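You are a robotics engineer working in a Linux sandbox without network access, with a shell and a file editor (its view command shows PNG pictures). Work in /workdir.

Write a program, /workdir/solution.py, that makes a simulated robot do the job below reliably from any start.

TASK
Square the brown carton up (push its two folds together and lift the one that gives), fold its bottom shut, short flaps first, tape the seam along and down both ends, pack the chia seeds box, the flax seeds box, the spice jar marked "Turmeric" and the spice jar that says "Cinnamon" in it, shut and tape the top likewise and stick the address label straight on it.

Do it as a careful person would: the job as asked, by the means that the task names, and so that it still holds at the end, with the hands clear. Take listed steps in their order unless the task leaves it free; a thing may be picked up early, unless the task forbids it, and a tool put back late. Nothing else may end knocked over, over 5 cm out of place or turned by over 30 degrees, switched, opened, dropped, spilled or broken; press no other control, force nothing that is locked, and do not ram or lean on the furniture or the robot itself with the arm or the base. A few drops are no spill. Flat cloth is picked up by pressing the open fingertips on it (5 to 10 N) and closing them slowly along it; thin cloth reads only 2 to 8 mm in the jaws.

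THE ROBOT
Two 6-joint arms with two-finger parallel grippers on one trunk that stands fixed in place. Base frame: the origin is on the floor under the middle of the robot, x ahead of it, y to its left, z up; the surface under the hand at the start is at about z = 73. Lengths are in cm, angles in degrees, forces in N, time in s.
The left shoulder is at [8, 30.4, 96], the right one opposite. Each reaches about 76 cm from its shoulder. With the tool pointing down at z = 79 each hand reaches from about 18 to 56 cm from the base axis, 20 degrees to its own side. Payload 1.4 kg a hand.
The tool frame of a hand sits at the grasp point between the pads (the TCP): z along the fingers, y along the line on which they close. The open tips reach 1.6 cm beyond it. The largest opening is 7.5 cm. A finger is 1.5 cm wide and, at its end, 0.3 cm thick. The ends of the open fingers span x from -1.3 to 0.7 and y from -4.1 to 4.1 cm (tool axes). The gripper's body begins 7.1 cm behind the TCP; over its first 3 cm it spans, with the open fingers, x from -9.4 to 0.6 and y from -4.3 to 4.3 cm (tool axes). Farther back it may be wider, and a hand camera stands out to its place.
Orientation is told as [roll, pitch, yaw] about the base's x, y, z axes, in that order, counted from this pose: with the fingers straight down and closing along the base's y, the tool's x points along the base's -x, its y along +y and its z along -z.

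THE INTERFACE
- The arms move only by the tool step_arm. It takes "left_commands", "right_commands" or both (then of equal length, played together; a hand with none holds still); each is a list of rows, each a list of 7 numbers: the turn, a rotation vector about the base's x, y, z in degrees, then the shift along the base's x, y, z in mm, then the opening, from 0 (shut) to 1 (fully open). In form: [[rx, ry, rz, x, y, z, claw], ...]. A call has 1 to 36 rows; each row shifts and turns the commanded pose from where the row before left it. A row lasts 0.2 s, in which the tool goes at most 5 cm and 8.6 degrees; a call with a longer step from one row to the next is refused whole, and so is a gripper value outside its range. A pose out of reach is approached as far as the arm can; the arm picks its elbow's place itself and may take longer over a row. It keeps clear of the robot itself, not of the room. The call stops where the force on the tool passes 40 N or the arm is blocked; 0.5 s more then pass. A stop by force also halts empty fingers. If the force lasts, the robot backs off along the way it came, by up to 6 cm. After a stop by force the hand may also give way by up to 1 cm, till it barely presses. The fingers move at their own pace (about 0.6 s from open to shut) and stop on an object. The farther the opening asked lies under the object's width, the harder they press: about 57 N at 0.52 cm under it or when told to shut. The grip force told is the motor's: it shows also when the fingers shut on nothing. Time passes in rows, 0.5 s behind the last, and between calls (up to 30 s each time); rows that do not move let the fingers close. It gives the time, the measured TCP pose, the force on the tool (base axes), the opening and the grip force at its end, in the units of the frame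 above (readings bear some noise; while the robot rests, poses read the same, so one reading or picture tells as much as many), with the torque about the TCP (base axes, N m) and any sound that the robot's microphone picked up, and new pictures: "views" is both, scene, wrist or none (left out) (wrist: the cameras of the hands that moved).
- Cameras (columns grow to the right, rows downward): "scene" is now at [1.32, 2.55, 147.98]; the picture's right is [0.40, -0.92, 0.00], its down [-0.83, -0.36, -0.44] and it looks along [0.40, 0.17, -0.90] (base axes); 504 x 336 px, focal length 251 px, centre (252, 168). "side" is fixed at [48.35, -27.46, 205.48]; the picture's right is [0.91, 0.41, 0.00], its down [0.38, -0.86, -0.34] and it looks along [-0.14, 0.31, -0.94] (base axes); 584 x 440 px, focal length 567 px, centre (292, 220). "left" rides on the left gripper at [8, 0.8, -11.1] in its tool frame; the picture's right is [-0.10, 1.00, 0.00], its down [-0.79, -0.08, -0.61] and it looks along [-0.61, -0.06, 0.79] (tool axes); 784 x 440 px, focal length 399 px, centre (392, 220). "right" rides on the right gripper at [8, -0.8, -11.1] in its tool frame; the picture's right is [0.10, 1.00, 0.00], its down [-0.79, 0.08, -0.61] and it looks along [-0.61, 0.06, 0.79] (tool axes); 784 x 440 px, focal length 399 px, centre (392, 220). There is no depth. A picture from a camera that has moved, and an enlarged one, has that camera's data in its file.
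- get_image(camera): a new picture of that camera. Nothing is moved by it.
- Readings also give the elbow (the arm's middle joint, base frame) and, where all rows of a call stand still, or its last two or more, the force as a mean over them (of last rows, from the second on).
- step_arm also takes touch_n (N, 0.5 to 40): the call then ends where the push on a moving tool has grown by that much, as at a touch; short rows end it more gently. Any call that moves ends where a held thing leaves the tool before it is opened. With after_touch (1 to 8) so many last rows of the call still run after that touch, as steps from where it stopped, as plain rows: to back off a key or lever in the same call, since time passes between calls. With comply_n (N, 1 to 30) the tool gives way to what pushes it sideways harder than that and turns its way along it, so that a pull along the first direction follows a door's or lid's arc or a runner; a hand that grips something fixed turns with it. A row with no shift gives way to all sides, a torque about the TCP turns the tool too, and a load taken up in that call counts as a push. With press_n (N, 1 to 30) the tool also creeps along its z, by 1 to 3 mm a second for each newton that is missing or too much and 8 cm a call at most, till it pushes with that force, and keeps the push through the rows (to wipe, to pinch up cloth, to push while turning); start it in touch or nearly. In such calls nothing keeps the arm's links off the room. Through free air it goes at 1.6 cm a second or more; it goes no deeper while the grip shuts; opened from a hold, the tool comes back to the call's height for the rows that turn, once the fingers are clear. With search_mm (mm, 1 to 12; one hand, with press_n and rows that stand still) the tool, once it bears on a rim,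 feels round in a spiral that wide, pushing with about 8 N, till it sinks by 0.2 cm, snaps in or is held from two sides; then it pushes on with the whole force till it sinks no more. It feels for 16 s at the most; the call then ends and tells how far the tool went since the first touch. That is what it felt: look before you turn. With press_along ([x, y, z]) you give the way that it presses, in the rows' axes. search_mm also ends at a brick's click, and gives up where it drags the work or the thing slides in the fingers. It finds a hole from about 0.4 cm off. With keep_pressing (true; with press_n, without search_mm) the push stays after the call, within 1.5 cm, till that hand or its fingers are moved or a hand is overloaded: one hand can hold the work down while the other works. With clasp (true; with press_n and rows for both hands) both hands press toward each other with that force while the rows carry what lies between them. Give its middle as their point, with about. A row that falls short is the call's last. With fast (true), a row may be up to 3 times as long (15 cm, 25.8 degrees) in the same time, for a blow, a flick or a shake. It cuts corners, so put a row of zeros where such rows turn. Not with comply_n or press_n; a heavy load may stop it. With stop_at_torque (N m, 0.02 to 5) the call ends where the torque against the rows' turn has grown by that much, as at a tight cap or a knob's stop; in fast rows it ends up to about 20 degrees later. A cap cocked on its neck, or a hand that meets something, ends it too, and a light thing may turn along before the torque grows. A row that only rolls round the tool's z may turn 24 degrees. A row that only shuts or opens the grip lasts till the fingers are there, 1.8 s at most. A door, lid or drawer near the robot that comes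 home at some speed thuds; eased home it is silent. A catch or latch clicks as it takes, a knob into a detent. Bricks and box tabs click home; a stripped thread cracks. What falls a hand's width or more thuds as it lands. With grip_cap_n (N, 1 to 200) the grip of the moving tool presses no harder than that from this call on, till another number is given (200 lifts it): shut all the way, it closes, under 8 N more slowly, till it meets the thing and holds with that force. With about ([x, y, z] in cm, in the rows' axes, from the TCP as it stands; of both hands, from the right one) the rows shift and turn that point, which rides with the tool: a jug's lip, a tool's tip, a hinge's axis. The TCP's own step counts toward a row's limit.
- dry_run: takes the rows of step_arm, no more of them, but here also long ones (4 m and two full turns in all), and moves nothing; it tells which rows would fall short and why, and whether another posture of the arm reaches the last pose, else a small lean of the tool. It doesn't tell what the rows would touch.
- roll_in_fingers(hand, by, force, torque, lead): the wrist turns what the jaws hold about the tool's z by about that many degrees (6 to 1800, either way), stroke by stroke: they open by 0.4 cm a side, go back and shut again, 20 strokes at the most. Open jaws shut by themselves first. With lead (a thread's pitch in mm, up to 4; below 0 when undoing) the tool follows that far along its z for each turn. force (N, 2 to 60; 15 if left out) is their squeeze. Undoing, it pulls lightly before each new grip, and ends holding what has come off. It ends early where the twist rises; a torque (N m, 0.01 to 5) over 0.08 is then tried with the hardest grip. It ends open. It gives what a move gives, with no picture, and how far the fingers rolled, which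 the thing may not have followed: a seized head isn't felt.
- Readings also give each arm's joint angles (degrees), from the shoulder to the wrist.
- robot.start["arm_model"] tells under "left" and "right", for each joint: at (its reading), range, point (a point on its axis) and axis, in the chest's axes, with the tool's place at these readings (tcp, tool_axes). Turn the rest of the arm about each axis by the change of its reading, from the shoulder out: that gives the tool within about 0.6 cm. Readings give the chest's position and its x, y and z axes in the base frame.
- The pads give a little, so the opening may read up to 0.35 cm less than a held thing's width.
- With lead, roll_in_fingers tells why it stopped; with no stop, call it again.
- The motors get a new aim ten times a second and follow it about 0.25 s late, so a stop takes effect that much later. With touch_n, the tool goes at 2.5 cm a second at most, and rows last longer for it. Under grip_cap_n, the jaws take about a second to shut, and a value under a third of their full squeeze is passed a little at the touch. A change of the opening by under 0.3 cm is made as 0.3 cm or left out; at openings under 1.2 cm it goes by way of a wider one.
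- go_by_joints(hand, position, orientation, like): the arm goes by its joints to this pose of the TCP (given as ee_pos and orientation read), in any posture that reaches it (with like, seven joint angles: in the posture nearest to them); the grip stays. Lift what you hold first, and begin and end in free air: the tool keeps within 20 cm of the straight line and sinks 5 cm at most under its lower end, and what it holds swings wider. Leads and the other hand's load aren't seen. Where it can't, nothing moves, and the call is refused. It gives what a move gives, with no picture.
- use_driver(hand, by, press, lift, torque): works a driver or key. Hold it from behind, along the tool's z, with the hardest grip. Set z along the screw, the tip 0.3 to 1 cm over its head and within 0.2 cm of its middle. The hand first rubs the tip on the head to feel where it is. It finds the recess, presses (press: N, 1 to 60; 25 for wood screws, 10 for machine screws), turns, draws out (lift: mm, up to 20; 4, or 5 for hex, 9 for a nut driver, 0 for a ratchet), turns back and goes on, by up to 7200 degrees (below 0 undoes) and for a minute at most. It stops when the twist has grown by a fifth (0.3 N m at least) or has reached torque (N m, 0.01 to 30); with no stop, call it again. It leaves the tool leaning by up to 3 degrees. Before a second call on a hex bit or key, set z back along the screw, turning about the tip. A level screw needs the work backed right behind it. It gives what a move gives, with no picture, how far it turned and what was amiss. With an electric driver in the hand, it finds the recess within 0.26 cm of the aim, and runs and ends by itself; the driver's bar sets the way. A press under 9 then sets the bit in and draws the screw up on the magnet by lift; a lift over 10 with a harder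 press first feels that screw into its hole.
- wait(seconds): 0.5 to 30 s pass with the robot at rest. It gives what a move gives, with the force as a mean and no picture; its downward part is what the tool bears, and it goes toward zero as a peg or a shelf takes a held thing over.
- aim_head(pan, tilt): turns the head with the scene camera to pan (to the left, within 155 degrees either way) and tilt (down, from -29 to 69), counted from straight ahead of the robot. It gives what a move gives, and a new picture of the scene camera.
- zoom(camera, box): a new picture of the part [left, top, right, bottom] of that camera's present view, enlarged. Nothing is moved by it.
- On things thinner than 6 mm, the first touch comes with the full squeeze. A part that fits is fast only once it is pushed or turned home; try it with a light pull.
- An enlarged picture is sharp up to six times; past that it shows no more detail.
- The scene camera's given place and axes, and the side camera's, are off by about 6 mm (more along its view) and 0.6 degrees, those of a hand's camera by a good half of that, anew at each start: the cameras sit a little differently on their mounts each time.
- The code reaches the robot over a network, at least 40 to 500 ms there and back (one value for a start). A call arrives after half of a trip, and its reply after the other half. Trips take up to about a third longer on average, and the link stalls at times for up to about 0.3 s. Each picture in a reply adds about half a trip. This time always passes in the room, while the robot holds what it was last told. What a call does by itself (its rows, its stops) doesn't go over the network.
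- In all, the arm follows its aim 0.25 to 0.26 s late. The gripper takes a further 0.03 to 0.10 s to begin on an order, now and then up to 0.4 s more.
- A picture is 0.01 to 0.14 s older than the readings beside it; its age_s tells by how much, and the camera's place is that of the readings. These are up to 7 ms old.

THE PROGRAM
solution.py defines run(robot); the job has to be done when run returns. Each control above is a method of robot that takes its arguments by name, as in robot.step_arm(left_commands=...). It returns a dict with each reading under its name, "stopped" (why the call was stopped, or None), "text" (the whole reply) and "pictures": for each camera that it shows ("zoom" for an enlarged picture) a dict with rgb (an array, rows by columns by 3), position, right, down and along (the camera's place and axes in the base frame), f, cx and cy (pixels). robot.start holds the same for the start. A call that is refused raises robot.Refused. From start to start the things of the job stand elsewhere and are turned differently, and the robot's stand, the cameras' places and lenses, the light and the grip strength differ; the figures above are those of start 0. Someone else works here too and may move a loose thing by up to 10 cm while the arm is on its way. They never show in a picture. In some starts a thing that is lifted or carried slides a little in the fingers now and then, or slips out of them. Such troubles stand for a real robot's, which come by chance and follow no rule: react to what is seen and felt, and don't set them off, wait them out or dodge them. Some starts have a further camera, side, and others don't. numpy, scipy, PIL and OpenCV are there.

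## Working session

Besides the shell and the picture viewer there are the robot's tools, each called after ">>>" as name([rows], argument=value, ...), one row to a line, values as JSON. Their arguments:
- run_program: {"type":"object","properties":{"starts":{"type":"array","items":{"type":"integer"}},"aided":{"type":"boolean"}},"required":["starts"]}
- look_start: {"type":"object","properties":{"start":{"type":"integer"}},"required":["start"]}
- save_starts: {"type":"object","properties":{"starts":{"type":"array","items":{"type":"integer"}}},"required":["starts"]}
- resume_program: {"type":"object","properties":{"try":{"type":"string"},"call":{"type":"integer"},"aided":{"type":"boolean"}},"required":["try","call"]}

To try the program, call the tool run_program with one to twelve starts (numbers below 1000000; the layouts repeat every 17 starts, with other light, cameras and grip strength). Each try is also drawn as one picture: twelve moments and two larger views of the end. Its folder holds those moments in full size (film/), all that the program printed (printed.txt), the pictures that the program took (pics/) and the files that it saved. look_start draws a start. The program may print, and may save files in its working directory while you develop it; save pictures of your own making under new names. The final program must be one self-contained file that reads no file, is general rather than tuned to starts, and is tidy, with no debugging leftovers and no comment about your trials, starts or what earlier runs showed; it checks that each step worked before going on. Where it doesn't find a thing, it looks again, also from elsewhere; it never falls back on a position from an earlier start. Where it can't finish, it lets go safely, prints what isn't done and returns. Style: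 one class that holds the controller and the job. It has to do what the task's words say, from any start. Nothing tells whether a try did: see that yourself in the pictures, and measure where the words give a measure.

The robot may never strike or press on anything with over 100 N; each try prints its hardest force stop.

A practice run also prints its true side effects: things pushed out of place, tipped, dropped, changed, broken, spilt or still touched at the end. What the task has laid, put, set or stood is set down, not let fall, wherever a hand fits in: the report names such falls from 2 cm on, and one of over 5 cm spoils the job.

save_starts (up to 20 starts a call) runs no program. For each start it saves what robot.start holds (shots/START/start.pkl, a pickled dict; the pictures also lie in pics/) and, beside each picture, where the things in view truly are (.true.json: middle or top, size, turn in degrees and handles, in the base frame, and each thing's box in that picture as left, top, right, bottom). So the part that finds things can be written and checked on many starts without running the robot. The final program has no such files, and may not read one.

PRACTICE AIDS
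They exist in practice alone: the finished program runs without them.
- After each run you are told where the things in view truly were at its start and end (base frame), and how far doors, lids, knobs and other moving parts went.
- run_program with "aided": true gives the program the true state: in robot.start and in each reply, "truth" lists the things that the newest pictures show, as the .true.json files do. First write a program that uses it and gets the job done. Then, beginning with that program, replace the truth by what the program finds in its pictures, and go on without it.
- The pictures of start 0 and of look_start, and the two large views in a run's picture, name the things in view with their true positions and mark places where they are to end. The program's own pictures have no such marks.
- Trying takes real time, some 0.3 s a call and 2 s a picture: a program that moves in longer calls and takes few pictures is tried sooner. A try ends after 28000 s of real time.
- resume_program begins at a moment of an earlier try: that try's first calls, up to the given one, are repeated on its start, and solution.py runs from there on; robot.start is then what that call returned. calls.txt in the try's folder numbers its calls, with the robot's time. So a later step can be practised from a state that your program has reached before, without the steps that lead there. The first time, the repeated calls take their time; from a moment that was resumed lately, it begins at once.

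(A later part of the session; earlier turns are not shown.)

```bash
cd /workdir; python3 - <<'E'
p='src/k_pack.py'; s=open(p).read()
s=s.replace("[0, .3], [0, 20, 35])","[0, .3], [0, 12, 24, 36])")
s=s.replace("np.array([1, .65, .25, 0, 0, 0])","np.array([1, .8, .55, .3, .15, 0])")
s=s.replace("""        lowered = (shift(np.outer(lifts, Z) + places[:, None, :3, 3]) @ turn(outwards, np.outer(tilt, shares))
""","""        lowered = (shift(np.outer(lifts, Z) + places[:, None, :3, 3]) @ turn(outwards, np.outer(tilt, shares), 6.5 * Z)
""")
open(p,'w').write(s)
p='src/h_carry.py'; s=open(p).read()
s=s.replace('''    def place_carton(self, x, y, yaw):''','''    def free_place(self, x, y, yaw):
        """The place nearest to a wished one at which the carton stands clear of the trays and the table's edge."""
        u, v = grid(np.linspace(-1, 1, 7), np.linspace(-1, 1, 7))
        rim = np.column_stack([u * (LENGTH / 2 + BOARD), v * (WIDTH / 2 + BOARD), 0 * u])
        places = np.column_stack(grid(x + np.arange(-4, 12, .5), y + np.arange(-14, 10, .5), [yaw]))
        room = np.minimum(self.floor_room(places, rim), apply(standing(*places.T), rim)[..., 0].min(1) - self.table_edge)
        return places[np.argmin(np.linalg.norm(places[:, :2] - (x, y), axis=1) + 20 * np.maximum(2.2 - room, 0))]

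    def place_carton(self, x, y, yaw):''')
s=s.replace('''    def tumble_carton(self, place, **options):
        """Tips the carton a quarter turn away from the robot and sets it down at a place (x, y)."""''','''    def tumble_carton(self, place, **options):
        """Tips the carton a quarter turn away from the robot and sets it down at a place (x, y).

        Its ends change their names, so that the upper flaps are those that point at the robot.
        """''')
open(p,'w').write(s)
E
cat > dev/m1.py <<'E'
def run(robot):
    b = Dev(robot); b.verbose = True
    ob = b.best; R = []
    def best(what, r, cost=0):
        R.append('%s %.1f' % (what.split()[0] + what.split()[-1], r.max())); return ob(what, r, cost)
    b.best = best
    try:
        P = b.free_place(44.5, -17, -48); R.append(str(P))
        b.stand(*P, upper=(90,) * 4)
        b.tumble_carton((50, b.free_place(46, -16, -90)[1]))
        b.park()
        P = b.free_place(36, -11, -100); R.append(str(P))
        b.stand_up(*P); b.park()
        for n in PLACES: b.pack(n)
        b.fold_short_flaps(102)
    finally: print(*R)
E
time python3 tools/mock3.py dev/m1.py 0 1 2 3 4 5 6 7 8 9 10 11 12 13 | cut -c1-280 | grep -v why
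```

```text
[ 44. -16. -48.] takecarton 1.0 takecarton 1.0 [  36.  -11. -100.] standup 1.0 packbox 0.6 packbox -0.6
0 TROUBLE found no way to pack the flax seeds box ['pack', 'packing_ways', 'best', 'best', 'best']
[ 44.5 -17.  -48. ] takecarton 1.0 takecarton 1.0 [  36.  -11. -100.] standup 1.0 packbox 0.6 packbox 0.4 packjar 0.4 packjar 0.3 foldflaps 1.0 foldflaps 1.0
1 mock ok t=230 cpu=3
[ 44.5 -17.  -48. ] takecarton 1.0 takecarton 0.9 [  36.  -11. -100.] standup 1.0 packbox 0.3 packbox 0.4 packjar 0.5 packjar 0.3 foldflaps 1.0 foldflaps 1.0
2 mock ok t=224 cpu=3
[ 44.5 -17.  -48. ] takecarton 1.0 takecarton 1.0 [  39.  -15. -100.] standup 1.0 packbox 0.3 packbox 0.4 packjar -0.2
3 TROUBLE found no way to pack the turmeric jar ['pack', 'packing_ways', 'best', 'best', 'best']
[ 46.5 -17.  -48. ] takecarton 1.0 takecarton 0.9 [  43.5  -11.  -100. ] standup 0.8 packbox 0.3 packbox 0.4 packjar -0.1 packjar 0.1 foldflaps 1.0 foldflaps 1.0
4 mock ok t=230 cpu=2
[ 44.5 -17.  -48. ] takecarton 1.0 takecarton 1.0 [  36.   -15.5 -100. ] standup 1.0 packbox 0.3 packbox 0.4 packjar -0.1 packjar 0.3 foldflaps 1.0 foldflaps 1.0
5 mock ok t=224 cpu=3
[ 44.5 -17.  -48. ] takecarton 1.0 takecarton 1.0 [  35.5  -13.  -100. ] standup 1.0 packbox 0.3 packbox 0.4 packjar 0.4 packjar 0.3 foldflaps 1.0 foldflaps 1.0
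6 mock ok t=220 cpu=3
[ 44.5 -17.  -48. ] takecarton 1.0 takecarton 1.0 [  36.  -11. -100.] standup 1.0 packbox 0.6 packbox 0.4 packjar 0.5 packjar 0.3 foldflaps 1.0 foldflaps 1.0
7 mock ok t=220 cpu=3
[ 44.5 -21.  -48. ] takecarton 1.0 takecarton 0.9 [  36.  -21. -100.] standup 0.9 packbox -0.9
8 TROUBLE found no way to pack the chia seeds box ['pack', 'packing_ways', 'best', 'best', 'best']
[ 44.5 -17.  -48. ] takecarton 1.0 takecarton 1.0 [  36.   -14.5 -100. ] standup 1.0 packbox 0.3 packbox 0.4 packjar 0.3 packjar 0.3 foldflaps 1.0 foldflaps 1.0
9 mock ok t=216 cpu=3
[ 44.5 -18.  -48. ] takecarton 1.0 takecarton 0.9 [  36.   -17.5 -100. ] standup 1.0 packbox 0.4 packbox 0.3 packjar -0.7
10 TROUBLE found no way to pack the turmeric jar ['pack', 'packing_ways', 'best', 'best', 'best']
[ 44.5 -17.  -48. ] takecarton 1.0 takecarton 1.0 [  36.  -11. -100.] standup 1.0 packbox 0.6 packbox 0.4 packjar 0.5 packjar 0.3 foldflaps 1.0 foldflaps 1.0
11 mock ok t=220 cpu=3
[ 44.5 -17.  -48. ] takecarton 1.0 takecarton 0.9 [  36.  -11. -100.] standup 1.0 packbox 0.6 packbox 0.4 packjar 0.5 packjar 0.3 foldflaps 1.0 foldflaps 1.0
12 mock ok t=217 cpu=3
[ 44.5 -17.  -48. ] takecarton 1.0 takecarton 0.9 [  39.  -11. -100.] standup 1.0 packbox 0.3 packbox 0.4 packjar -0.2
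13 TROUBLE found no way to pack the turmeric jar ['pack', 'packing_ways', 'best', 'best', 'best']
real	0m34.345s
user	0m33.407s
sys	0m1.140s
```

```bash
cd /workdir; cat > /tmp/scan5.py <<'E'
import sys; sys.path.insert(0,'/workdir'); sys.argv=['x']
exec(open('tools/mock3.py').read().split("if __name__")[0])
L=np.arange(0,41,5)
for s in range(17):
    b=Mock(s if s<14 else 4)
    if s>13:
        T=truth(s); js=sorted(T['spice jar'],key=lambda t:np.linalg.norm(np.subtract(t['centre'],T['chia seeds box'][0]['centre'])))
        for n,t in zip(PLACES,[T['chia seeds box'][0],T['flax seeds box'][0],*js]):
            b.things[n]=np.r_[t['centre'][:2],t['yaw']]; b.solids[n]=[goods_solid(n in JARS,standing(*b.things[n],TRAY_FLOOR))]
        t=T['address label'][0]; b.solids['label']=feeder_model((*t['centre'][:2],t['yaw']-90))[1]; b.solids['card']=[]; b.solids['trays']=[]
    b.carton=None; o=[]
    for name in PLACES:
        jar=name in JARS; x,y,yaw=np.r_[b.things[name],0][:3]
        frames = standing(x, y, yaw + np.arange(0, 360, 15 if jar else 180), TRAY_FLOOR); R=[]
        for lean in ([0,5,10,15,20,25] if jar else [20,25,30,35,40]):
            fingers = -sin(lean) * X - cos(lean) * Z
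            grip = tool(fingers, X, (0 if jar else 1.3) * X + (GOODS_HEIGHT - 1) * Z + .9 * fingers)
            takes = shift(np.outer([7, 4.4, 0], Z)) @ (frames @ grip)[:, None]
            R.append(b.rate('left', takes, b.obstacles([name]), opening=6.2).max())
            if max(R)<0 and lean in(10,30) : b.why(1)
        o.append(' '.join('%4.1f'%r for r in R)); b.solids[name]=[]
    print(s,' | '.join(o))
E
python3 /tmp/scan5.py | cut -c1-260
```

```text
  why left #1 -1.67: margin 12@2 q=[  5. -15. 163.   9. 110.  38.] jump 17 room -2.0@2 (solid -2.0 ball 49/63 at [15. 23. 87.] box [-8.  0. 85.] [22.5 43.   4.8]) z=[ 0.4   0.3  -0.87] x=[-0.69 -0.53 -0.5 ]
0  1.0  1.0  1.0  1.0  1.0 | -0.8 -1.2 -1.7 -2.0 -2.3 |  1.0  1.0  1.0  1.0  1.0  1.0 |  1.0  1.0  1.0  0.8  0.5  0.2
1  1.0  1.0  1.0  1.0  0.9 |  1.0  1.0  1.0  1.0  1.0 |  0.6  0.2 -0.3  1.0  1.0  1.0 |  0.9  0.3 -0.3 -0.5  0.8  1.0
2  1.0  1.0  0.5  0.1 -0.2 |  1.0  1.0  1.0  1.0  1.0 |  1.0  1.0  1.0  1.0  1.0  1.0 |  1.0  1.0  1.0  1.0  1.0  1.0
3  1.0  1.0  1.0  1.0  1.0 |  1.0  1.0  1.0  1.0  0.9 |  1.0  1.0  1.0  1.0  1.0  1.0 |  1.0  1.0  1.0  1.0  1.0  1.0
4  1.0  1.0  1.0  1.0  0.7 |  1.0  1.0  1.0  0.9  0.8 |  1.0  1.0  1.0  1.0  1.0  1.0 |  1.0  1.0  1.0  1.0  1.0  1.0
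5  1.0  1.0  1.0  1.0  1.0 |  1.0  1.0  1.0  1.0  0.9 |  1.0  1.0  1.0  1.0  1.0  1.0 |  1.0  1.0  1.0  1.0  1.0  1.0
6  1.0  1.0  1.0  1.0  1.0 |  1.0  1.0  1.0  1.0  1.0 |  1.0  1.0  1.0  1.0  1.0  1.0 |  1.0  1.0  1.0  1.0  1.0  1.0
7  1.0  1.0  1.0  1.0  1.0 |  1.0  1.0  1.0  1.0  0.9 |  1.0  1.0  1.0  1.0  1.0  1.0 |  1.0  1.0  1.0  1.0  1.0  1.0
8  1.0  1.0  1.0  1.0  1.0 |  1.0  1.0  1.0  1.0  0.8 |  1.0  1.0  1.0  1.0  1.0  1.0 |  1.0  1.0  1.0  1.0  1.0  1.0
9  1.0  1.0  1.0  1.0  1.0 |  1.0  1.0  1.0  1.0  0.9 |  1.0  1.0  1.0  1.0  1.0  1.0 |  1.0  1.0  1.0  1.0  1.0  1.0
10  1.0  1.0  1.0  1.0  1.0 |  1.0  0.9  0.9  0.9  0.8 |  1.0  1.0  1.0  1.0  1.0  1.0 |  1.0  1.0  1.0  1.0  1.0  1.0
11  1.0  1.0  1.0  1.0  1.0 |  1.0  1.0  1.0  1.0  1.0 |  1.0  1.0  1.0  1.0  1.0  1.0 |  1.0  1.0  1.0  1.0  1.0  1.0
12  1.0  1.0  1.0  1.0  1.0 |  1.0  1.0  1.0  0.9  0.8 |  1.0  1.0  1.0  1.0  1.0  1.0 |  1.0  1.0  1.0  1.0  1.0  1.0
  why left #22 -2.82: margin -22@0 q=[-22.  73.  14. 100.  98. 128.] jump 5 room 3.5@2 (solid 3.5 ball 12/63 at [51. 47. 83.] box [45. 48. 77.] [2.  2.  3.6]) z=[-0.15  0.09 -0.98] x=[ 0.85 -0.49 -0.17]
13  1.0  1.0  1.0  1.0  0.9 |  1.0  1.0  1.0  1.0  1.0 | -0.8 -1.5 -2.8 -0.8  1.0  1.0 |  1.0  1.0  1.0  1.0  1.0  1.0
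14  1.0  1.0  1.0  1.0  1.0 |  1.0  1.0  1.0  1.0  1.0 |  1.0  1.0  1.0  1.0  1.0  1.0 |  1.0  1.0  1.0  1.0  1.0  1.0
  why left #20 -6.14: margin -48@0 q=[  29.   74.   14.  102.   86. -160.] jump 4 room 5.0@2 (solid 5.0 ball 60/63 at [19. 23. 98.] box [-8.  0. 85.] [22.5 43.   4.8]) z=[-0.17  0.02 -0.98] x=[ 0.98 -0.14 -0.17]
  why left #20 -10.34: margin -82@0 q=[ 19.  75.  14. 101.  91. 173.] jump 4 room 1.9@2 (solid 1.9 ball 13/63 at [55. 17. 82.] box [48. 20. 81.] [4.5 2.9 0. ]) z=[-0.16  0.08 -0.98] x=[ 0.89 -0.43 -0.17]
15  1.0  1.0  1.0  1.0  1.0 | -0.2  1.0  1.0  1.0  1.0 | -2.9 -4.4 -6.1 -4.1 -1.9  0.2 | -6.4 -8.2 -10.3 -8.3 -6.1 -4.0
16  1.0  1.0  1.0  1.0  1.0 |  1.0  1.0  1.0  1.0  1.0 |  1.0  1.0  1.0  1.0  1.0  1.0 |  1.0  1.0  1.0  1.0  1.0  1.0
```

```bash
cd /workdir; cat > /tmp/scan6.py <<'E'
import sys; sys.path.insert(0,'/workdir'); sys.argv=['x']
exec(open('tools/mock3.py').read().split("if __name__")[0])
from multiprocessing import Pool
def one(a):
    x,y,yaw=a
    b=Mock(12); b.solids['trays']=[]; out=[]
    def best(what,r,cost=0):
        out.append(r.max()); return int(np.argmax(np.where(r>min(.2,r.max()-.05),r-cost,-np.inf)))
    b.best=best
    def tr(h,g,opening=None,**k):
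        b.aim[h]=(g,np.zeros(6)); b.opening[h]=b.opening[h] if opening is None else opening
    b.travel=tr; b.send=lambda *a:None; b.commands=lambda *a:None
    b.carton=dict(lying_carton(50,-16,-90,90),lower=np.full(4,90.))
    b.stand_up(x,y,yaw); b.park()
    for n in PLACES: b.pack(n)
    b.fold_short_flaps(102)
    return a,[out[0],min(out[1:5]),min(out[5:])]
J=[(x,y,yaw) for yaw in (-100,-115,-130) for y in (-10,-15,-21) for x in (29,33,37,41,44)]
R=Pool(2).map(one,J)
for i in range(0,len(R),5): print(R[i][0][2],R[i][0][1],' | '.join(' '.join('%4.1f'%v for v in r[1]) for r in R[i:i+5]))
E
time python3 /tmp/scan6.py
```

```text
-100 -10  1.0 -0.4  1.0 |  1.0  0.3  1.0 |  1.0  0.3  1.0 |  1.0  0.3  1.0 |  0.8  0.1  1.0
-100 -15  1.0 -0.4  1.0 |  1.0  0.3  1.0 |  1.0 -0.2  1.0 |  0.8 -0.5  1.0 |  0.7 -0.5  1.0
-100 -21  1.0 -0.6  1.0 |  1.0 -0.6  1.0 |  0.7 -1.2  1.0 |  0.5 -2.7  1.0 | -0.1 -4.0  0.8
-115 -10  1.0 -0.2  1.0 |  1.0  0.3  1.0 |  0.7  0.3  1.0 | -3.0  0.3  1.0 | -5.9  0.2  1.0
-115 -15  1.0 -0.2  1.0 |  1.0  0.3  1.0 | -0.1  0.1  1.0 | -4.0 -0.2  1.0 | -7.0 -0.6  0.8
-115 -21  1.0 -0.6  1.0 |  0.3 -0.5  1.0 | -0.8 -0.6  1.0 | -5.1 -0.7  0.6 | -8.3 -1.6  0.2
-130 -10  0.7  0.1  0.5 | -2.1  0.3  1.0 | -5.2  0.3  1.0 | -8.1  0.3  0.6 | -10.4  0.3  0.0
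-130 -15 -1.4  0.1  0.5 | -4.7  0.3  1.0 | -8.0  0.3  1.0 | -11.2  0.1 -0.1 | -13.5 -0.2 -0.6
-130 -21 -4.0 -0.1  0.3 | -7.7 -0.2  0.8 | -11.2 -0.5  0.2 | -14.4 -0.7 -0.7 | -16.9 -0.6 -0.8
real	0m29.447s
user	0m55.721s
sys	0m2.025s
```

```bash
cd /workdir; cat > src/k_pack.py <<'E'

    # ------------------------------------------------------------ packing

    def hand_picture(self, hand):
        """A picture from a hand's camera that knows where it was truly taken and what hides things in it."""
        picture = self.call('get_image', camera=hand)['pictures'][hand]
        frame = self.hand_pose(hand)
        centres, radii = hand_balls(self.width(hand))
        eye = frame @ self.mount_error[hand] @ np.linalg.inv(self.read_pose(hand)) @ camera_pose(picture)
        return dict(seen_from(picture, eye), balls=(apply(frame, centres[:30]), radii[:30] + .25))

    def check_thing(self, name, hand):
        """Looks at a thing from a hand that is close to it. Returns how far it is from where it was thought to be."""
        picture = self.hand_picture(hand)
        picture['solids'] = [solid for other in THINGS if other != name for solid in self.solids[other]]
        known = self.things[name]
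        values, quality = fit_model([picture], THINGS[name][2], known, (.6, .6, 4)[:len(known)], (.4, .2, .1, .05))
        self.note('check', values - known, quality)
        return np.r_[(values - known)[:2], 0]

    def goods_plan(self, hand, name, lean, offset, lowered, obstacles, cost):
        """How a hand takes one of the goods with a grip and lowers it through one of some rows of poses."""
        jar = name in JARS
        x, y, yaw = np.r_[self.things[name], 0][:3]
        fingers = -sin(lean) * X - cos(lean) * Z
        grip = tool(fingers, X, offset * X + (GOODS_HEIGHT - 1) * Z + .9 * fingers)
        frames = standing(x, y, yaw + np.arange(0, 360, 15 if jar else 180), TRAY_FLOOR)
        takes = shift(np.outer([7, 4.4, 0], Z)) @ (frames @ grip)[:, None]
        taking = self.rate(hand, takes, self.obstacles([name]), opening=6.2, other=())
        self.load[hand] = goods_load(jar, grip)
        lowering = self.rate(hand, lowered @ grip, obstacles, opening=4.8, other=())
        self.load[hand] = None
        first = np.argmax(taking - abs(self.solve(hand, takes[:, -1])[0][:, 5]) / 500)
        last = np.argmax(lowering - cost)
        return {'rating': min(taking[first], lowering[last]), 'hand': hand, 'grip': grip, 'take': takes[first],
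                'lowered': lowered[last], 'cost': abs(lean - 15) / 200 + offset / 10 + cost[last]}

    def packing_plans(self, name):
        """Ways to stand one of the goods in its place in the carton. Over the flaps it may be tilted for more reach."""
        jar = name in JARS
        heading, inset, tilt = grid([-90, -100, -80] if jar else [-90], [0, .3], [0, 12, 24, 36])
        along, across = PLACES[name]
        places = carton_top(self.carton) @ standing(along - np.sign(along) * inset, across, heading, -HEIGHT)
        lifts, shares = np.array([HEIGHT + FLAP + 1.2, 13, 9, 5, 2.5, 0]), np.array([1, .8, .55, .3, .15, 0])
        obstacles = self.obstacles(['table', name] + [('lower', wall) for wall in range(4)])
        plans = []
        for hand, side in SIDE.items():
            axis = np.cross(unit((places[0, :3, 3] - (6, 30 * side, 0)) * (1, 1, 0)), Z)
            lowered = (shift(np.outer(lifts, Z) + places[:, None, :3, 3]) @ turn(axis, np.outer(tilt, shares), 6.5 * Z)
                       @ pose(places[:, None, :3, :3]))
            plans += [self.goods_plan(hand, name, lean, offset, lowered, obstacles, tilt / 500 + inset / 2)
                      for lean, offset in zip(*grid(np.arange(0, 41, 5), [0] if jar else [1, 1.6]))]
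        return plans

    def nearing_plans(self, name):
        """Ways to stand one of the goods on a free spot of its tray from which the left hand can pack it."""
        x, y = apply(self.solids['trays'][0][0], np.column_stack(grid(np.arange(-8, 8.1, 1), np.arange(-13, 13.1, 1), [0]))).T[:2]
        room = np.min([box_distance(np.column_stack([x, y, 0 * x + TABLE + 4]), solid)
                       for other in THINGS if other != name for solid in self.solids[other]], 0)
        radius, heading = np.hypot(x - 6, y - 30), np.degrees(np.arctan2(y - 30, x - 6))
        spots = np.argsort(abs(radius - 38) + 9 * np.maximum(6 - room, 0))[:12]
        index, twist = grid(spots, np.arange(0, 360, 15) if name in JARS else [0, 180, 15, 195, -15, 165])
        lowered = shift(np.outer([8, 2.5, 0], Z)) @ standing(x[index], y[index], heading[index] + twist, TRAY_FLOOR)[:, None]
        return [self.goods_plan(hand, name, lean, 0, lowered, self.obstacles(['table', 'trays', name]), abs(radius[index] - 38) / 50)
                for hand in SIDE for lean in range(-45, 46, 15)]

    def pack(self, name):
        """Takes one of the goods from the tray and stands it in the carton."""
        for attempt in range(2):
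            plans = self.packing_plans(name)
            direct = attempt or max(plan['rating'] for plan in plans) > .05
            plans = plans if direct else self.nearing_plans(name)
            plan = plans[self.best('pack the ' + name, *np.array([(plan['rating'], plan['cost']) for plan in plans]).T)]
            self.note(name, direct, plan['hand'], plan['rating'], plan['grip'][:3, 2])
            self.carry_goods(name, plan['hand'], plan['grip'], plan['take'], plan['lowered'])
            if direct:
                return

    def carry_goods(self, name, hand, grip, take, lowered):
        jar, way = name in JARS, lowered @ grip
        self.park(OTHER[hand])
        self.travel(hand, take[1], 6.2, hold=2)
        take = shift(self.check_thing(name, hand)) @ take
        self.move(hand, take[2], step=1, hold=2)
        self.grip(hand, 0, hold=7, grip_cap_n=20 if jar else 10)
        self.note('width', self.width(hand), self.fingertip(hand) - apply(take[2], TIP * Z))
        self.load[hand], self.solids[name] = goods_load(jar, grip), []
        self.move(hand, take[0], step=1.2, hold=0)
        self.travel(hand, way[0], hold=1)
        self.move(hand, *way[1:-1], step=1.2, hold=2)
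        self.move(hand, shift(-.3 * Z) @ way[-1], step=.6, hold=2)
        self.note('down', self.fingertip(hand) - apply(way[-1], TIP * Z))
        self.load[hand], self.solids[name] = None, [goods_solid(jar, lowered[-1])]
        self.things[name] = np.r_[lowered[-1, :2, 3], yaw_of(lowered[-1])]
        self.move(hand, way[-1], opening=4.8, hold=3)
        self.move(hand, *way[-2::-1][:4], hold=0)
E
sed -i 's/Mock.check_thing = lambda s, n:/Mock.check_thing = lambda s, n, h:/' dev/mockmore.py
sed -i 's/b.free_place(36, -11, -100)/b.free_place(34.5, -11, -100)/' dev/m1.py
time python3 tools/mock3.py dev/m1.py 0 1 2 3 4 5 6 7 8 9 10 11 12 13 | cut -c1-280 | grep -v why
```

```text
[ 44. -16. -48.] takecarton 1.0 takecarton 1.0 [  34.5  -11.  -100. ] standup 1.0 packbox 0.6 packbox 1.0 packbox 0.4 packjar 0.5 packjar 0.3 foldflaps 1.0 foldflaps 1.0
0 mock ok t=254 cpu=4
[ 44.5 -17.  -48. ] takecarton 1.0 takecarton 1.0 [  34.5  -11.  -100. ] standup 1.0 packbox 0.6 packbox 0.4 packjar 0.4 packjar 0.3 foldflaps 1.0 foldflaps 1.0
1 mock ok t=225 cpu=3
[ 44.5 -17.  -48. ] takecarton 1.0 takecarton 0.9 [  34.5  -11.  -100. ] standup 1.0 packbox 0.3 packbox 0.4 packjar 0.7 packjar 0.3 foldflaps 1.0 foldflaps 1.0
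2 mock ok t=239 cpu=4
[ 44.5 -17.  -48. ] takecarton 1.0 takecarton 1.0 [  39.  -15. -100.] standup 1.0 packbox 0.3 packbox 0.4 packjar 1.0 packjar -0.2
3 TROUBLE found no way to pack the turmeric jar ['pack', 'best', 'best', 'best']
[ 46.5 -17.  -48. ] takecarton 1.0 takecarton 0.9 [  43.5  -11.  -100. ] standup 0.8 packbox 0.3 packbox 0.4 packjar 1.0 packjar -0.1 packjar 0.1 foldflaps 1.0 foldflaps 1.0
4 mock ok t=248 cpu=3
[ 44.5 -17.  -48. ] takecarton 1.0 takecarton 1.0 [  34.5  -15.5 -100. ] standup 1.0 packbox 0.6 packbox 0.4 packjar 0.7 packjar 0.3 foldflaps 1.0 foldflaps 1.0
5 mock ok t=234 cpu=3
[ 44.5 -17.  -48. ] takecarton 1.0 takecarton 1.0 [  34.5  -13.  -100. ] standup 1.0 packbox 0.3 packbox 0.4 packjar 0.4 packjar 0.3 foldflaps 1.0 foldflaps 1.0
6 mock ok t=218 cpu=3
[ 44.5 -17.  -48. ] takecarton 1.0 takecarton 1.0 [  34.5  -11.  -100. ] standup 1.0 packbox 0.6 packbox 0.4 packjar 0.5 packjar 0.3 foldflaps 1.0 foldflaps 1.0
7 mock ok t=249 cpu=4
[ 44.5 -21.  -48. ] takecarton 1.0 takecarton 0.9 [  35.5  -21.  -100. ] standup 0.9 packbox 0.6 packbox 0.3 packjar 0.7 packjar 0.3 foldflaps 1.0 foldflaps 1.0
8 mock ok t=244 cpu=3
[ 44.5 -17.  -48. ] takecarton 1.0 takecarton 1.0 [  34.5  -14.5 -100. ] standup 1.0 packbox 0.6 packbox 0.4 packjar 0.7 packjar 0.3 foldflaps 1.0 foldflaps 1.0
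9 mock ok t=235 cpu=3
[ 44.5 -18.  -48. ] takecarton 1.0 takecarton 0.9 [  34.5  -17.5 -100. ] standup 1.0 packbox 0.6 packbox 0.3 packjar 0.7 packjar 0.3 foldflaps 1.0 foldflaps 1.0
10 mock ok t=242 cpu=3
[ 44.5 -17.  -48. ] takecarton 1.0 takecarton 1.0 [  34.5  -11.  -100. ] standup 1.0 packbox 0.6 packbox 0.4 packjar 0.5 packjar 0.3 foldflaps 1.0 foldflaps 1.0
11 mock ok t=227 cpu=4
[ 44.5 -17.  -48. ] takecarton 1.0 takecarton 0.9 [  34.5  -11.  -100. ] standup 1.0 packbox 0.6 packbox 0.4 packjar 0.5 packjar 0.3 foldflaps 1.0 foldflaps 1.0
12 mock ok t=217 cpu=3
[ 44.5 -17.  -48. ] takecarton 1.0 takecarton 0.9 [  39.  -11. -100.] standup 1.0 packbox 0.3 packbox 0.4 packjar 1.0 packjar 0.4 packjar 0.3 foldflaps 1.0 foldflaps 1.0
13 mock ok t=255 cpu=4
real	0m49.114s
user	0m47.997s
sys	0m1.310s
```

```bash
cd /workdir; python3 - <<'E'
p='src/k_pack.py'; s=open(p).read()
s=s.replace("grid([-90, -100, -80] if jar else [-90], [0, .3], [0, 12, 24, 36])","grid([-90, -80, -102, -115] if jar else [-90], [0, .3], [0, 15, 28, 40])")
s=s.replace("np.array([1, .8, .55, .3, .15, 0])","np.array([1, .85, .65, .45, .28, .12])")
open(p,'w').write(s)
E
time python3 tools/mock3.py dev/m1.py 3 4 13 8 | cut -c1-280 | grep -v why
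cat > dev/t6.py <<'E'
def run(robot):
    b = Dev(robot); b.verbose = True
    def goods(): print([(t['name'][:5], t['centre'], t.get('tilt')) for t in b.truth if t['name'].endswith(('box', 'jar'))])
    b.lay_gun(b.things['tape gun']); b.park()
    b.mine('taped', b.measure_carton()); b.mark('laid')
    b.tumble_carton((50, b.free_place(46, -16, -90)[1]))
    b.mine('tumbled', b.measure_carton(skew=0)); b.mark('tumbled')
    b.stand_up(*b.free_place(34.5, -11, -100))
    b.mine('stood', b.measure_carton(skew=0, flaps=5)); b.snap(); b.mark('stood')
    for n in PLACES:
        b.pack(n); b.park(); b.mine(n, b.measure_carton(skew=0, flaps=3)); goods(); b.mark(n[:4])
    b.snap()
E
./build dev/t6.py runs/061_start5/st_0267_taped.pkl
```

```text
[ 44.5 -17.  -48. ] takecarton 1.0 takecarton 1.0 [  39.  -15. -100.] standup 1.0 packbox 0.1 packbox 0.4 packjar 1.0 packjar -0.0 packjar 0.3 foldflaps 1.0 foldflaps 1.0
3 mock ok t=258 cpu=4
[ 46.5 -17.  -48. ] takecarton 1.0 takecarton 0.9 [  43.5  -11.  -100. ] standup 0.8 packbox 0.1 packbox 0.4 packjar 0.2 packjar 0.1 foldflaps 1.0 foldflaps 1.0
4 mock ok t=222 cpu=3
[ 44.5 -17.  -48. ] takecarton 1.0 takecarton 0.9 [  39.  -11. -100.] standup 1.0 packbox 0.2 packbox 0.4 packjar 1.0 packjar 0.3 packjar 0.3 foldflaps 1.0 foldflaps 1.0
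13 mock ok t=257 cpu=4
[ 44.5 -21.  -48. ] takecarton 1.0 takecarton 0.9 [  35.5  -21.  -100. ] standup 0.9 packbox 0.6 packbox 0.2 packjar 0.7 packjar 0.3 foldflaps 1.0 foldflaps 1.0
8 mock ok t=243 cpu=3
real	0m14.895s
user	0m14.584s
sys	0m0.497s
```

>>> resume_program(try="061_start5", call=267, aided=true)

```text
start 5: the program ran to its end; ended at 989 s after 89 calls; force stops 0; side effects: none; picture: runs/063_start5/film.png
truly, at the start (base frame, cm): brown carton middle [34.4, -13.4, 73.2], turned -92.0 degrees; chia seeds box middle [36.9, 15.4, 77.2], turned -87.0 degrees; brown carton inside top [30.2, -13.3, 79.8], turned -92.0 degrees; flax seeds box middle [36.7, 4.7, 77.2], turned -96.0 degrees; spice jar middle [28.4, 15.4, 77.0], turned -81.0 degrees; spice jar middle [28.2, 4.9, 77.0], turned -99.0 degrees; address label middle [46.9, 10.1, 81.0], turned -91.0 degrees; lid middle [28.4, 15.4, 79.9], turned -81.0 degrees; lid middle [28.2, 4.9, 79.9], turned -99.0 degrees; brown carton left wall middle [34.5, -10.9, 73.8], turned to 2.0 degrees (shut 90.0, open 0.0); brown carton left bottom flap middle [26.7, -10.7, 73.8], turned to 0.0 degrees (shut 90.0, open 0.0); brown carton front bottom flap middle [26.3, -13.2, 73.2], turned to 0.0 degrees (shut 90.0, open 0.0); brown carton left top flap middle [42.2, -11.1, 73.8], turned to 0.0 degrees (shut 90.0, open 0.0); parcel parts tray middle [40.8, 10.2, 73.4], turned -91.0 degrees; brown carton front top flap middle [42.5, -13.6, 73.2], turned to 0.0 degrees (shut 90.0, open 0.0); brown carton back wall middle [34.1, -26.4, 74.0], turned to 178.0 degrees (shut 90.0, open 0.0)
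truly, at the end (base frame, cm): brown carton middle [37.6, -16.5, 78.0], turned -103.0 degrees; chia seeds box middle [33.3, -16.6, 77.3], turned 160.0 degrees; brown carton inside top [31.1, -15.0, 73.8], turned -103.0 degrees; flax seeds box middle [35.5, -12.3, 77.4], turned 166.0 degrees; spice jar middle [27.4, -13.5, 75.6], turned 163.0 degrees; spice jar middle [30.2, -7.9, 77.2], turned -33.0 degrees; address label middle [46.9, 10.1, 81.0], turned -91.0 degrees; red tape gun middle [39.8, -51.5, 76.4], turned 15.0 degrees; parcel fittings tray middle [39.4, -48.6, 73.4], turned -93.0 degrees; brown carton right top flap middle [29.0, -24.0, 85.7], turned to 0.0 degrees (shut 90.0, open 0.0); brown carton right wall middle [29.0, -24.0, 78.0], turned to 89.7 degrees (shut 90.0, open 0.0); brown carton back top flap middle [24.6, -13.5, 86.1], turned to 0.1 degrees (shut 90.0, open 0.0); brown carton right bottom flap middle [29.8, -20.7, 73.6], turned to 89.8 degrees (shut 90.0, open 0.0); brown carton front top flap middle [37.7, -16.5, 86.1], turned to -0.8 degrees (shut 90.0, open 0.0)
truly, parts that move: brown carton left wall turns from 90 (shut) to 0 (open) degrees: 2 at the start, 2 to 89.8 on the way, 89.7 at the end; brown carton left bottom flap turns from 90 (shut) to 0 (open) degrees: 0 at the start, 0 to 89.9 on the way, 89.8 at the end; brown carton front bottom flap turns from 90 (shut) to 0 (open) degrees: 0 at the start, 0 to 90.3 on the way, 90.2 at the end; brown carton left top flap turns from 90 (shut) to 0 (open) degrees: 0 at the start, -10.9 to 0.1 on the way, -1.4 at the end; brown carton front top flap turns from 90 (shut) to 0 (open) degrees: 0 at the start, -6.7 to 0.8 on the way, -0.8 at the end; brown carton back wall turns from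 90 (shut) to 0 (open) degrees: 178 at the start, 90.3 to 178 on the way, 90.3 at the end; brown carton right bottom flap turns from 90 (shut) to 0 (open) degrees: 89.9 at the start, 89.8 to 89.9 on the way, 89.8 at the end; brown carton right wall turns from 90 (shut) to 0 (open) degrees: 89.7 at the start, 89.7 to 89.7 on the way, 89.7 at the end
=0.41 at [ 49.92 -15.66  79.85] yaw -94.5 skew 90 up [ 0. -0. -0.  0.] [286]  C=[50.0, -15.8, 86.5] yaw -95.0 tilt 180 backB=90 frontB=90 leftB=90 rightB=90 rightW=90
[286] tumbled t=801 real=57 cpu=4
  stand the carton up ok 16/730  why left #276 0.71: margin 7@0 q=[ 57.  45. 134. -83.  90. -81.] jump 20 room 0.8@0 (solid 0.8 ball 52/63 at [20.  7. 90.] box [-8.  0. 85.] [22.5 43.   4.8]) z=[ 0.54 -0.84 -0.11] x=[ 0.83  0.55 -0.14]
  stood q=0.35 at [ 33.64 -13.91  78.15] yaw -100.0 skew 90 up [-0. -2. -1.  1.] [297]  C=[40.4, -15.2, 78.0] yaw -100.0 tilt 90 frontB=90 rightB=90 rightW=90
[298] stood t=833 real=84 cpu=6
   chia seeds box True right 0.58 [-0.57 -0.   -0.82]
   check [-0.08 -0.05 -1.45] 0.49
   width 3.54 [-0.03  0.18 -0.02]
   down [ 0.01  0.43 -0.01]
  chia seeds box q=0.36 at [ 33.66 -13.93  78.15] yaw -99.9 skew 90 up [-0. -2. -1.  2.] [312]  C=[40.4, -15.2, 78.0] yaw -100.0 tilt 90 rightW=90
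[('chia ', [35.9, -15.9, 77.3], 8), ('flax ', [36.7, 4.7, 77.2], 0), ('spice', [28.4, 15.4, 77.0], 0), ('spice', [28.2, 4.9, 77.0], 0)]
[312] chia t=871 real=118 cpu=8
   flax seeds box True right 0.34 [-0.5  -0.   -0.87]
   check [-0.33  0.2  -0.75] 0.01
   width 3.51 [ 0.04  0.12 -0.15]
   down [ 0.12  0.31 -0.12]
  flax seeds box q=0.36 at [ 33.67 -13.92  78.15] yaw -100.0 skew 90 up [-1. -2. -0.  2.] [327]  C=[40.4, -15.2, 78.0] yaw -100.0 tilt 90 rightW=90
[('chia ', [35.9, -15.9, 77.3], 8), ('flax ', [36.6, -11.1, 77.4], 0), ('spice', [28.4, 15.4, 77.0], 0), ('spice', [28.2, 4.9, 77.0], 0)]
[327] flax t=911 real=153 cpu=11
   turmeric jar True right 0.68 [-0.17 -0.   -0.98]
   check [0.33 0.06 0.05] 0.46
   width 3.85 [-0.02  0.13 -0.15]
   down [ 0.18  0.23 -0.22]
  turmeric jar q=0.36 at [ 33.67 -13.92  78.15] yaw -100.0 skew 90 up [-1. -2. -0.  2.] [341]  C=[40.4, -15.2, 78.0] yaw -100.0 tilt 90 rightW=90
[('chia ', [35.9, -15.9, 77.3], 8), ('flax ', [36.6, -11.1, 77.4], 0), ('spice', [30.4, -15.2, 77.1], 11), ('spice', [28.2, 4.9, 77.0], 0)]
[341] turm t=949 real=188 cpu=13
   cinnamon jar True left 0.31 [-0.26 -0.   -0.97]
   check [ 0.38 -0.04  0.03] 0.38
   width 3.82 [ 0.07 -0.11  0.04]
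   down [1.77 0.31 0.93]
  cinnamon jar q=0.36 at [ 30.96 -14.92  78.15] yaw -102.8 skew 90 up [-1. -1. -1.  2.] [355]  C=[37.6, -16.5, 78.0] yaw -103.0 tilt 90 rightB=90 rightW=90
[('chia ', [33.3, -16.6, 77.3], 6), ('flax ', [35.5, -12.3, 77.4], 0), ('spice', [27.4, -13.5, 75.6], 88), ('spice', [30.2, -7.9, 77.2], 0)]
[355] cinn t=987 real=230 cpu=16
```

```bash
cd /workdir; head -8 runs/063_start5/printed.txt | cut -c1-250; python3 - <<'E'
from S import *
fs=sorted(glob.glob('runs/063_start5/pics/*.png')); print([f.split('/')[-1] for f in fs])
fs=[f for f in fs if 'left' in f or 'right' in f]+[f for f in fs if 'zoom' in f][-1:]
sheet([np.array(Image.open(f).convert('RGB')) for f in fs],3,.75)
E
```

```text
  taped q=0.28 at [ 44.9  -17.34  84.3 ] yaw -47.4 skew 90 up [90. 89. 90. 88.] [276]  C=[40.0, -22.0, 84.4] yaw -47.0 tilt 90 frontB=90 rightB=90
[276] laid t=768 real=24 cpu=2
  take hold of the carton ok 45/288  why left #170 1.00: margin 10@10 q=[26. 63. 40. 42. 51. 13.] jump 56 room 1.3@2 (solid 1.3 ball 13/63 at [ 36. -10.  89.] box [ 39. -11.  84.] [6.5 0.2 4.4]) z=[ 0.62 -0.46 -0.64] x=[-0.78 -0.42 -0.47]
  take hold of the carton ok 23/288  why right #125 0.93: margin 25@0 q=[-18.  50.  69.  66.  45.  24.] jump 50 room 1.1@2 (solid 1.1 ball 15/63 at [ 48. -30.  86.] box [ 51. -24.  84.] [6.5 0.2 4.4]) z=[ 0.17  0.69 -0.7 ] x=[-0.76  0.55  0.36]
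  tumbled q=0.41 at [ 49.92 -15.66  79.85] yaw -94.5 skew 90 up [ 0. -0. -0.  0.] [286]  C=[50.0, -15.8, 86.5] yaw -95.0 tilt 180 backB=90 frontB=90 leftB=90 rightB=90 rightW=90
[286] tumbled t=801 real=57 cpu=4
  stand the carton up ok 16/730  why left #276 0.71: margin 7@0 q=[ 57.  45. 134. -83.  90. -81.] jump 20 room 0.8@0 (solid 0.8 ball 52/63 at [20.  7. 90.] box [-8.  0. 85.] [22.5 43.   4.8]) z=[ 0.54 -0.84 -0.11] x=[ 0.83  0.55 -0.14]
  stood q=0.35 at [ 33.64 -13.91  78.15] yaw -100.0 skew 90 up [-0. -2. -1.  1.] [297]  C=[40.4, -15.2, 78.0] yaw -100.0 tilt 90 frontB=90 rightB=90 rightW=90
['321_zoom.png', '329_zoom.png', '330_scene.png', '339_zoom.png', '340_scene.png', '350_zoom.png', '351_scene.png', '352_zoom.png', '355_right.png', '365_zoom.png', '366_scene.png', '370_right.png', '380_zoom.png', '381_scene.png', '384_right.png', '394_zoom.png', '395_scene.png', '398_left.png', '408_zoom.png', '409_scene.png', '410_zoom.png']
```

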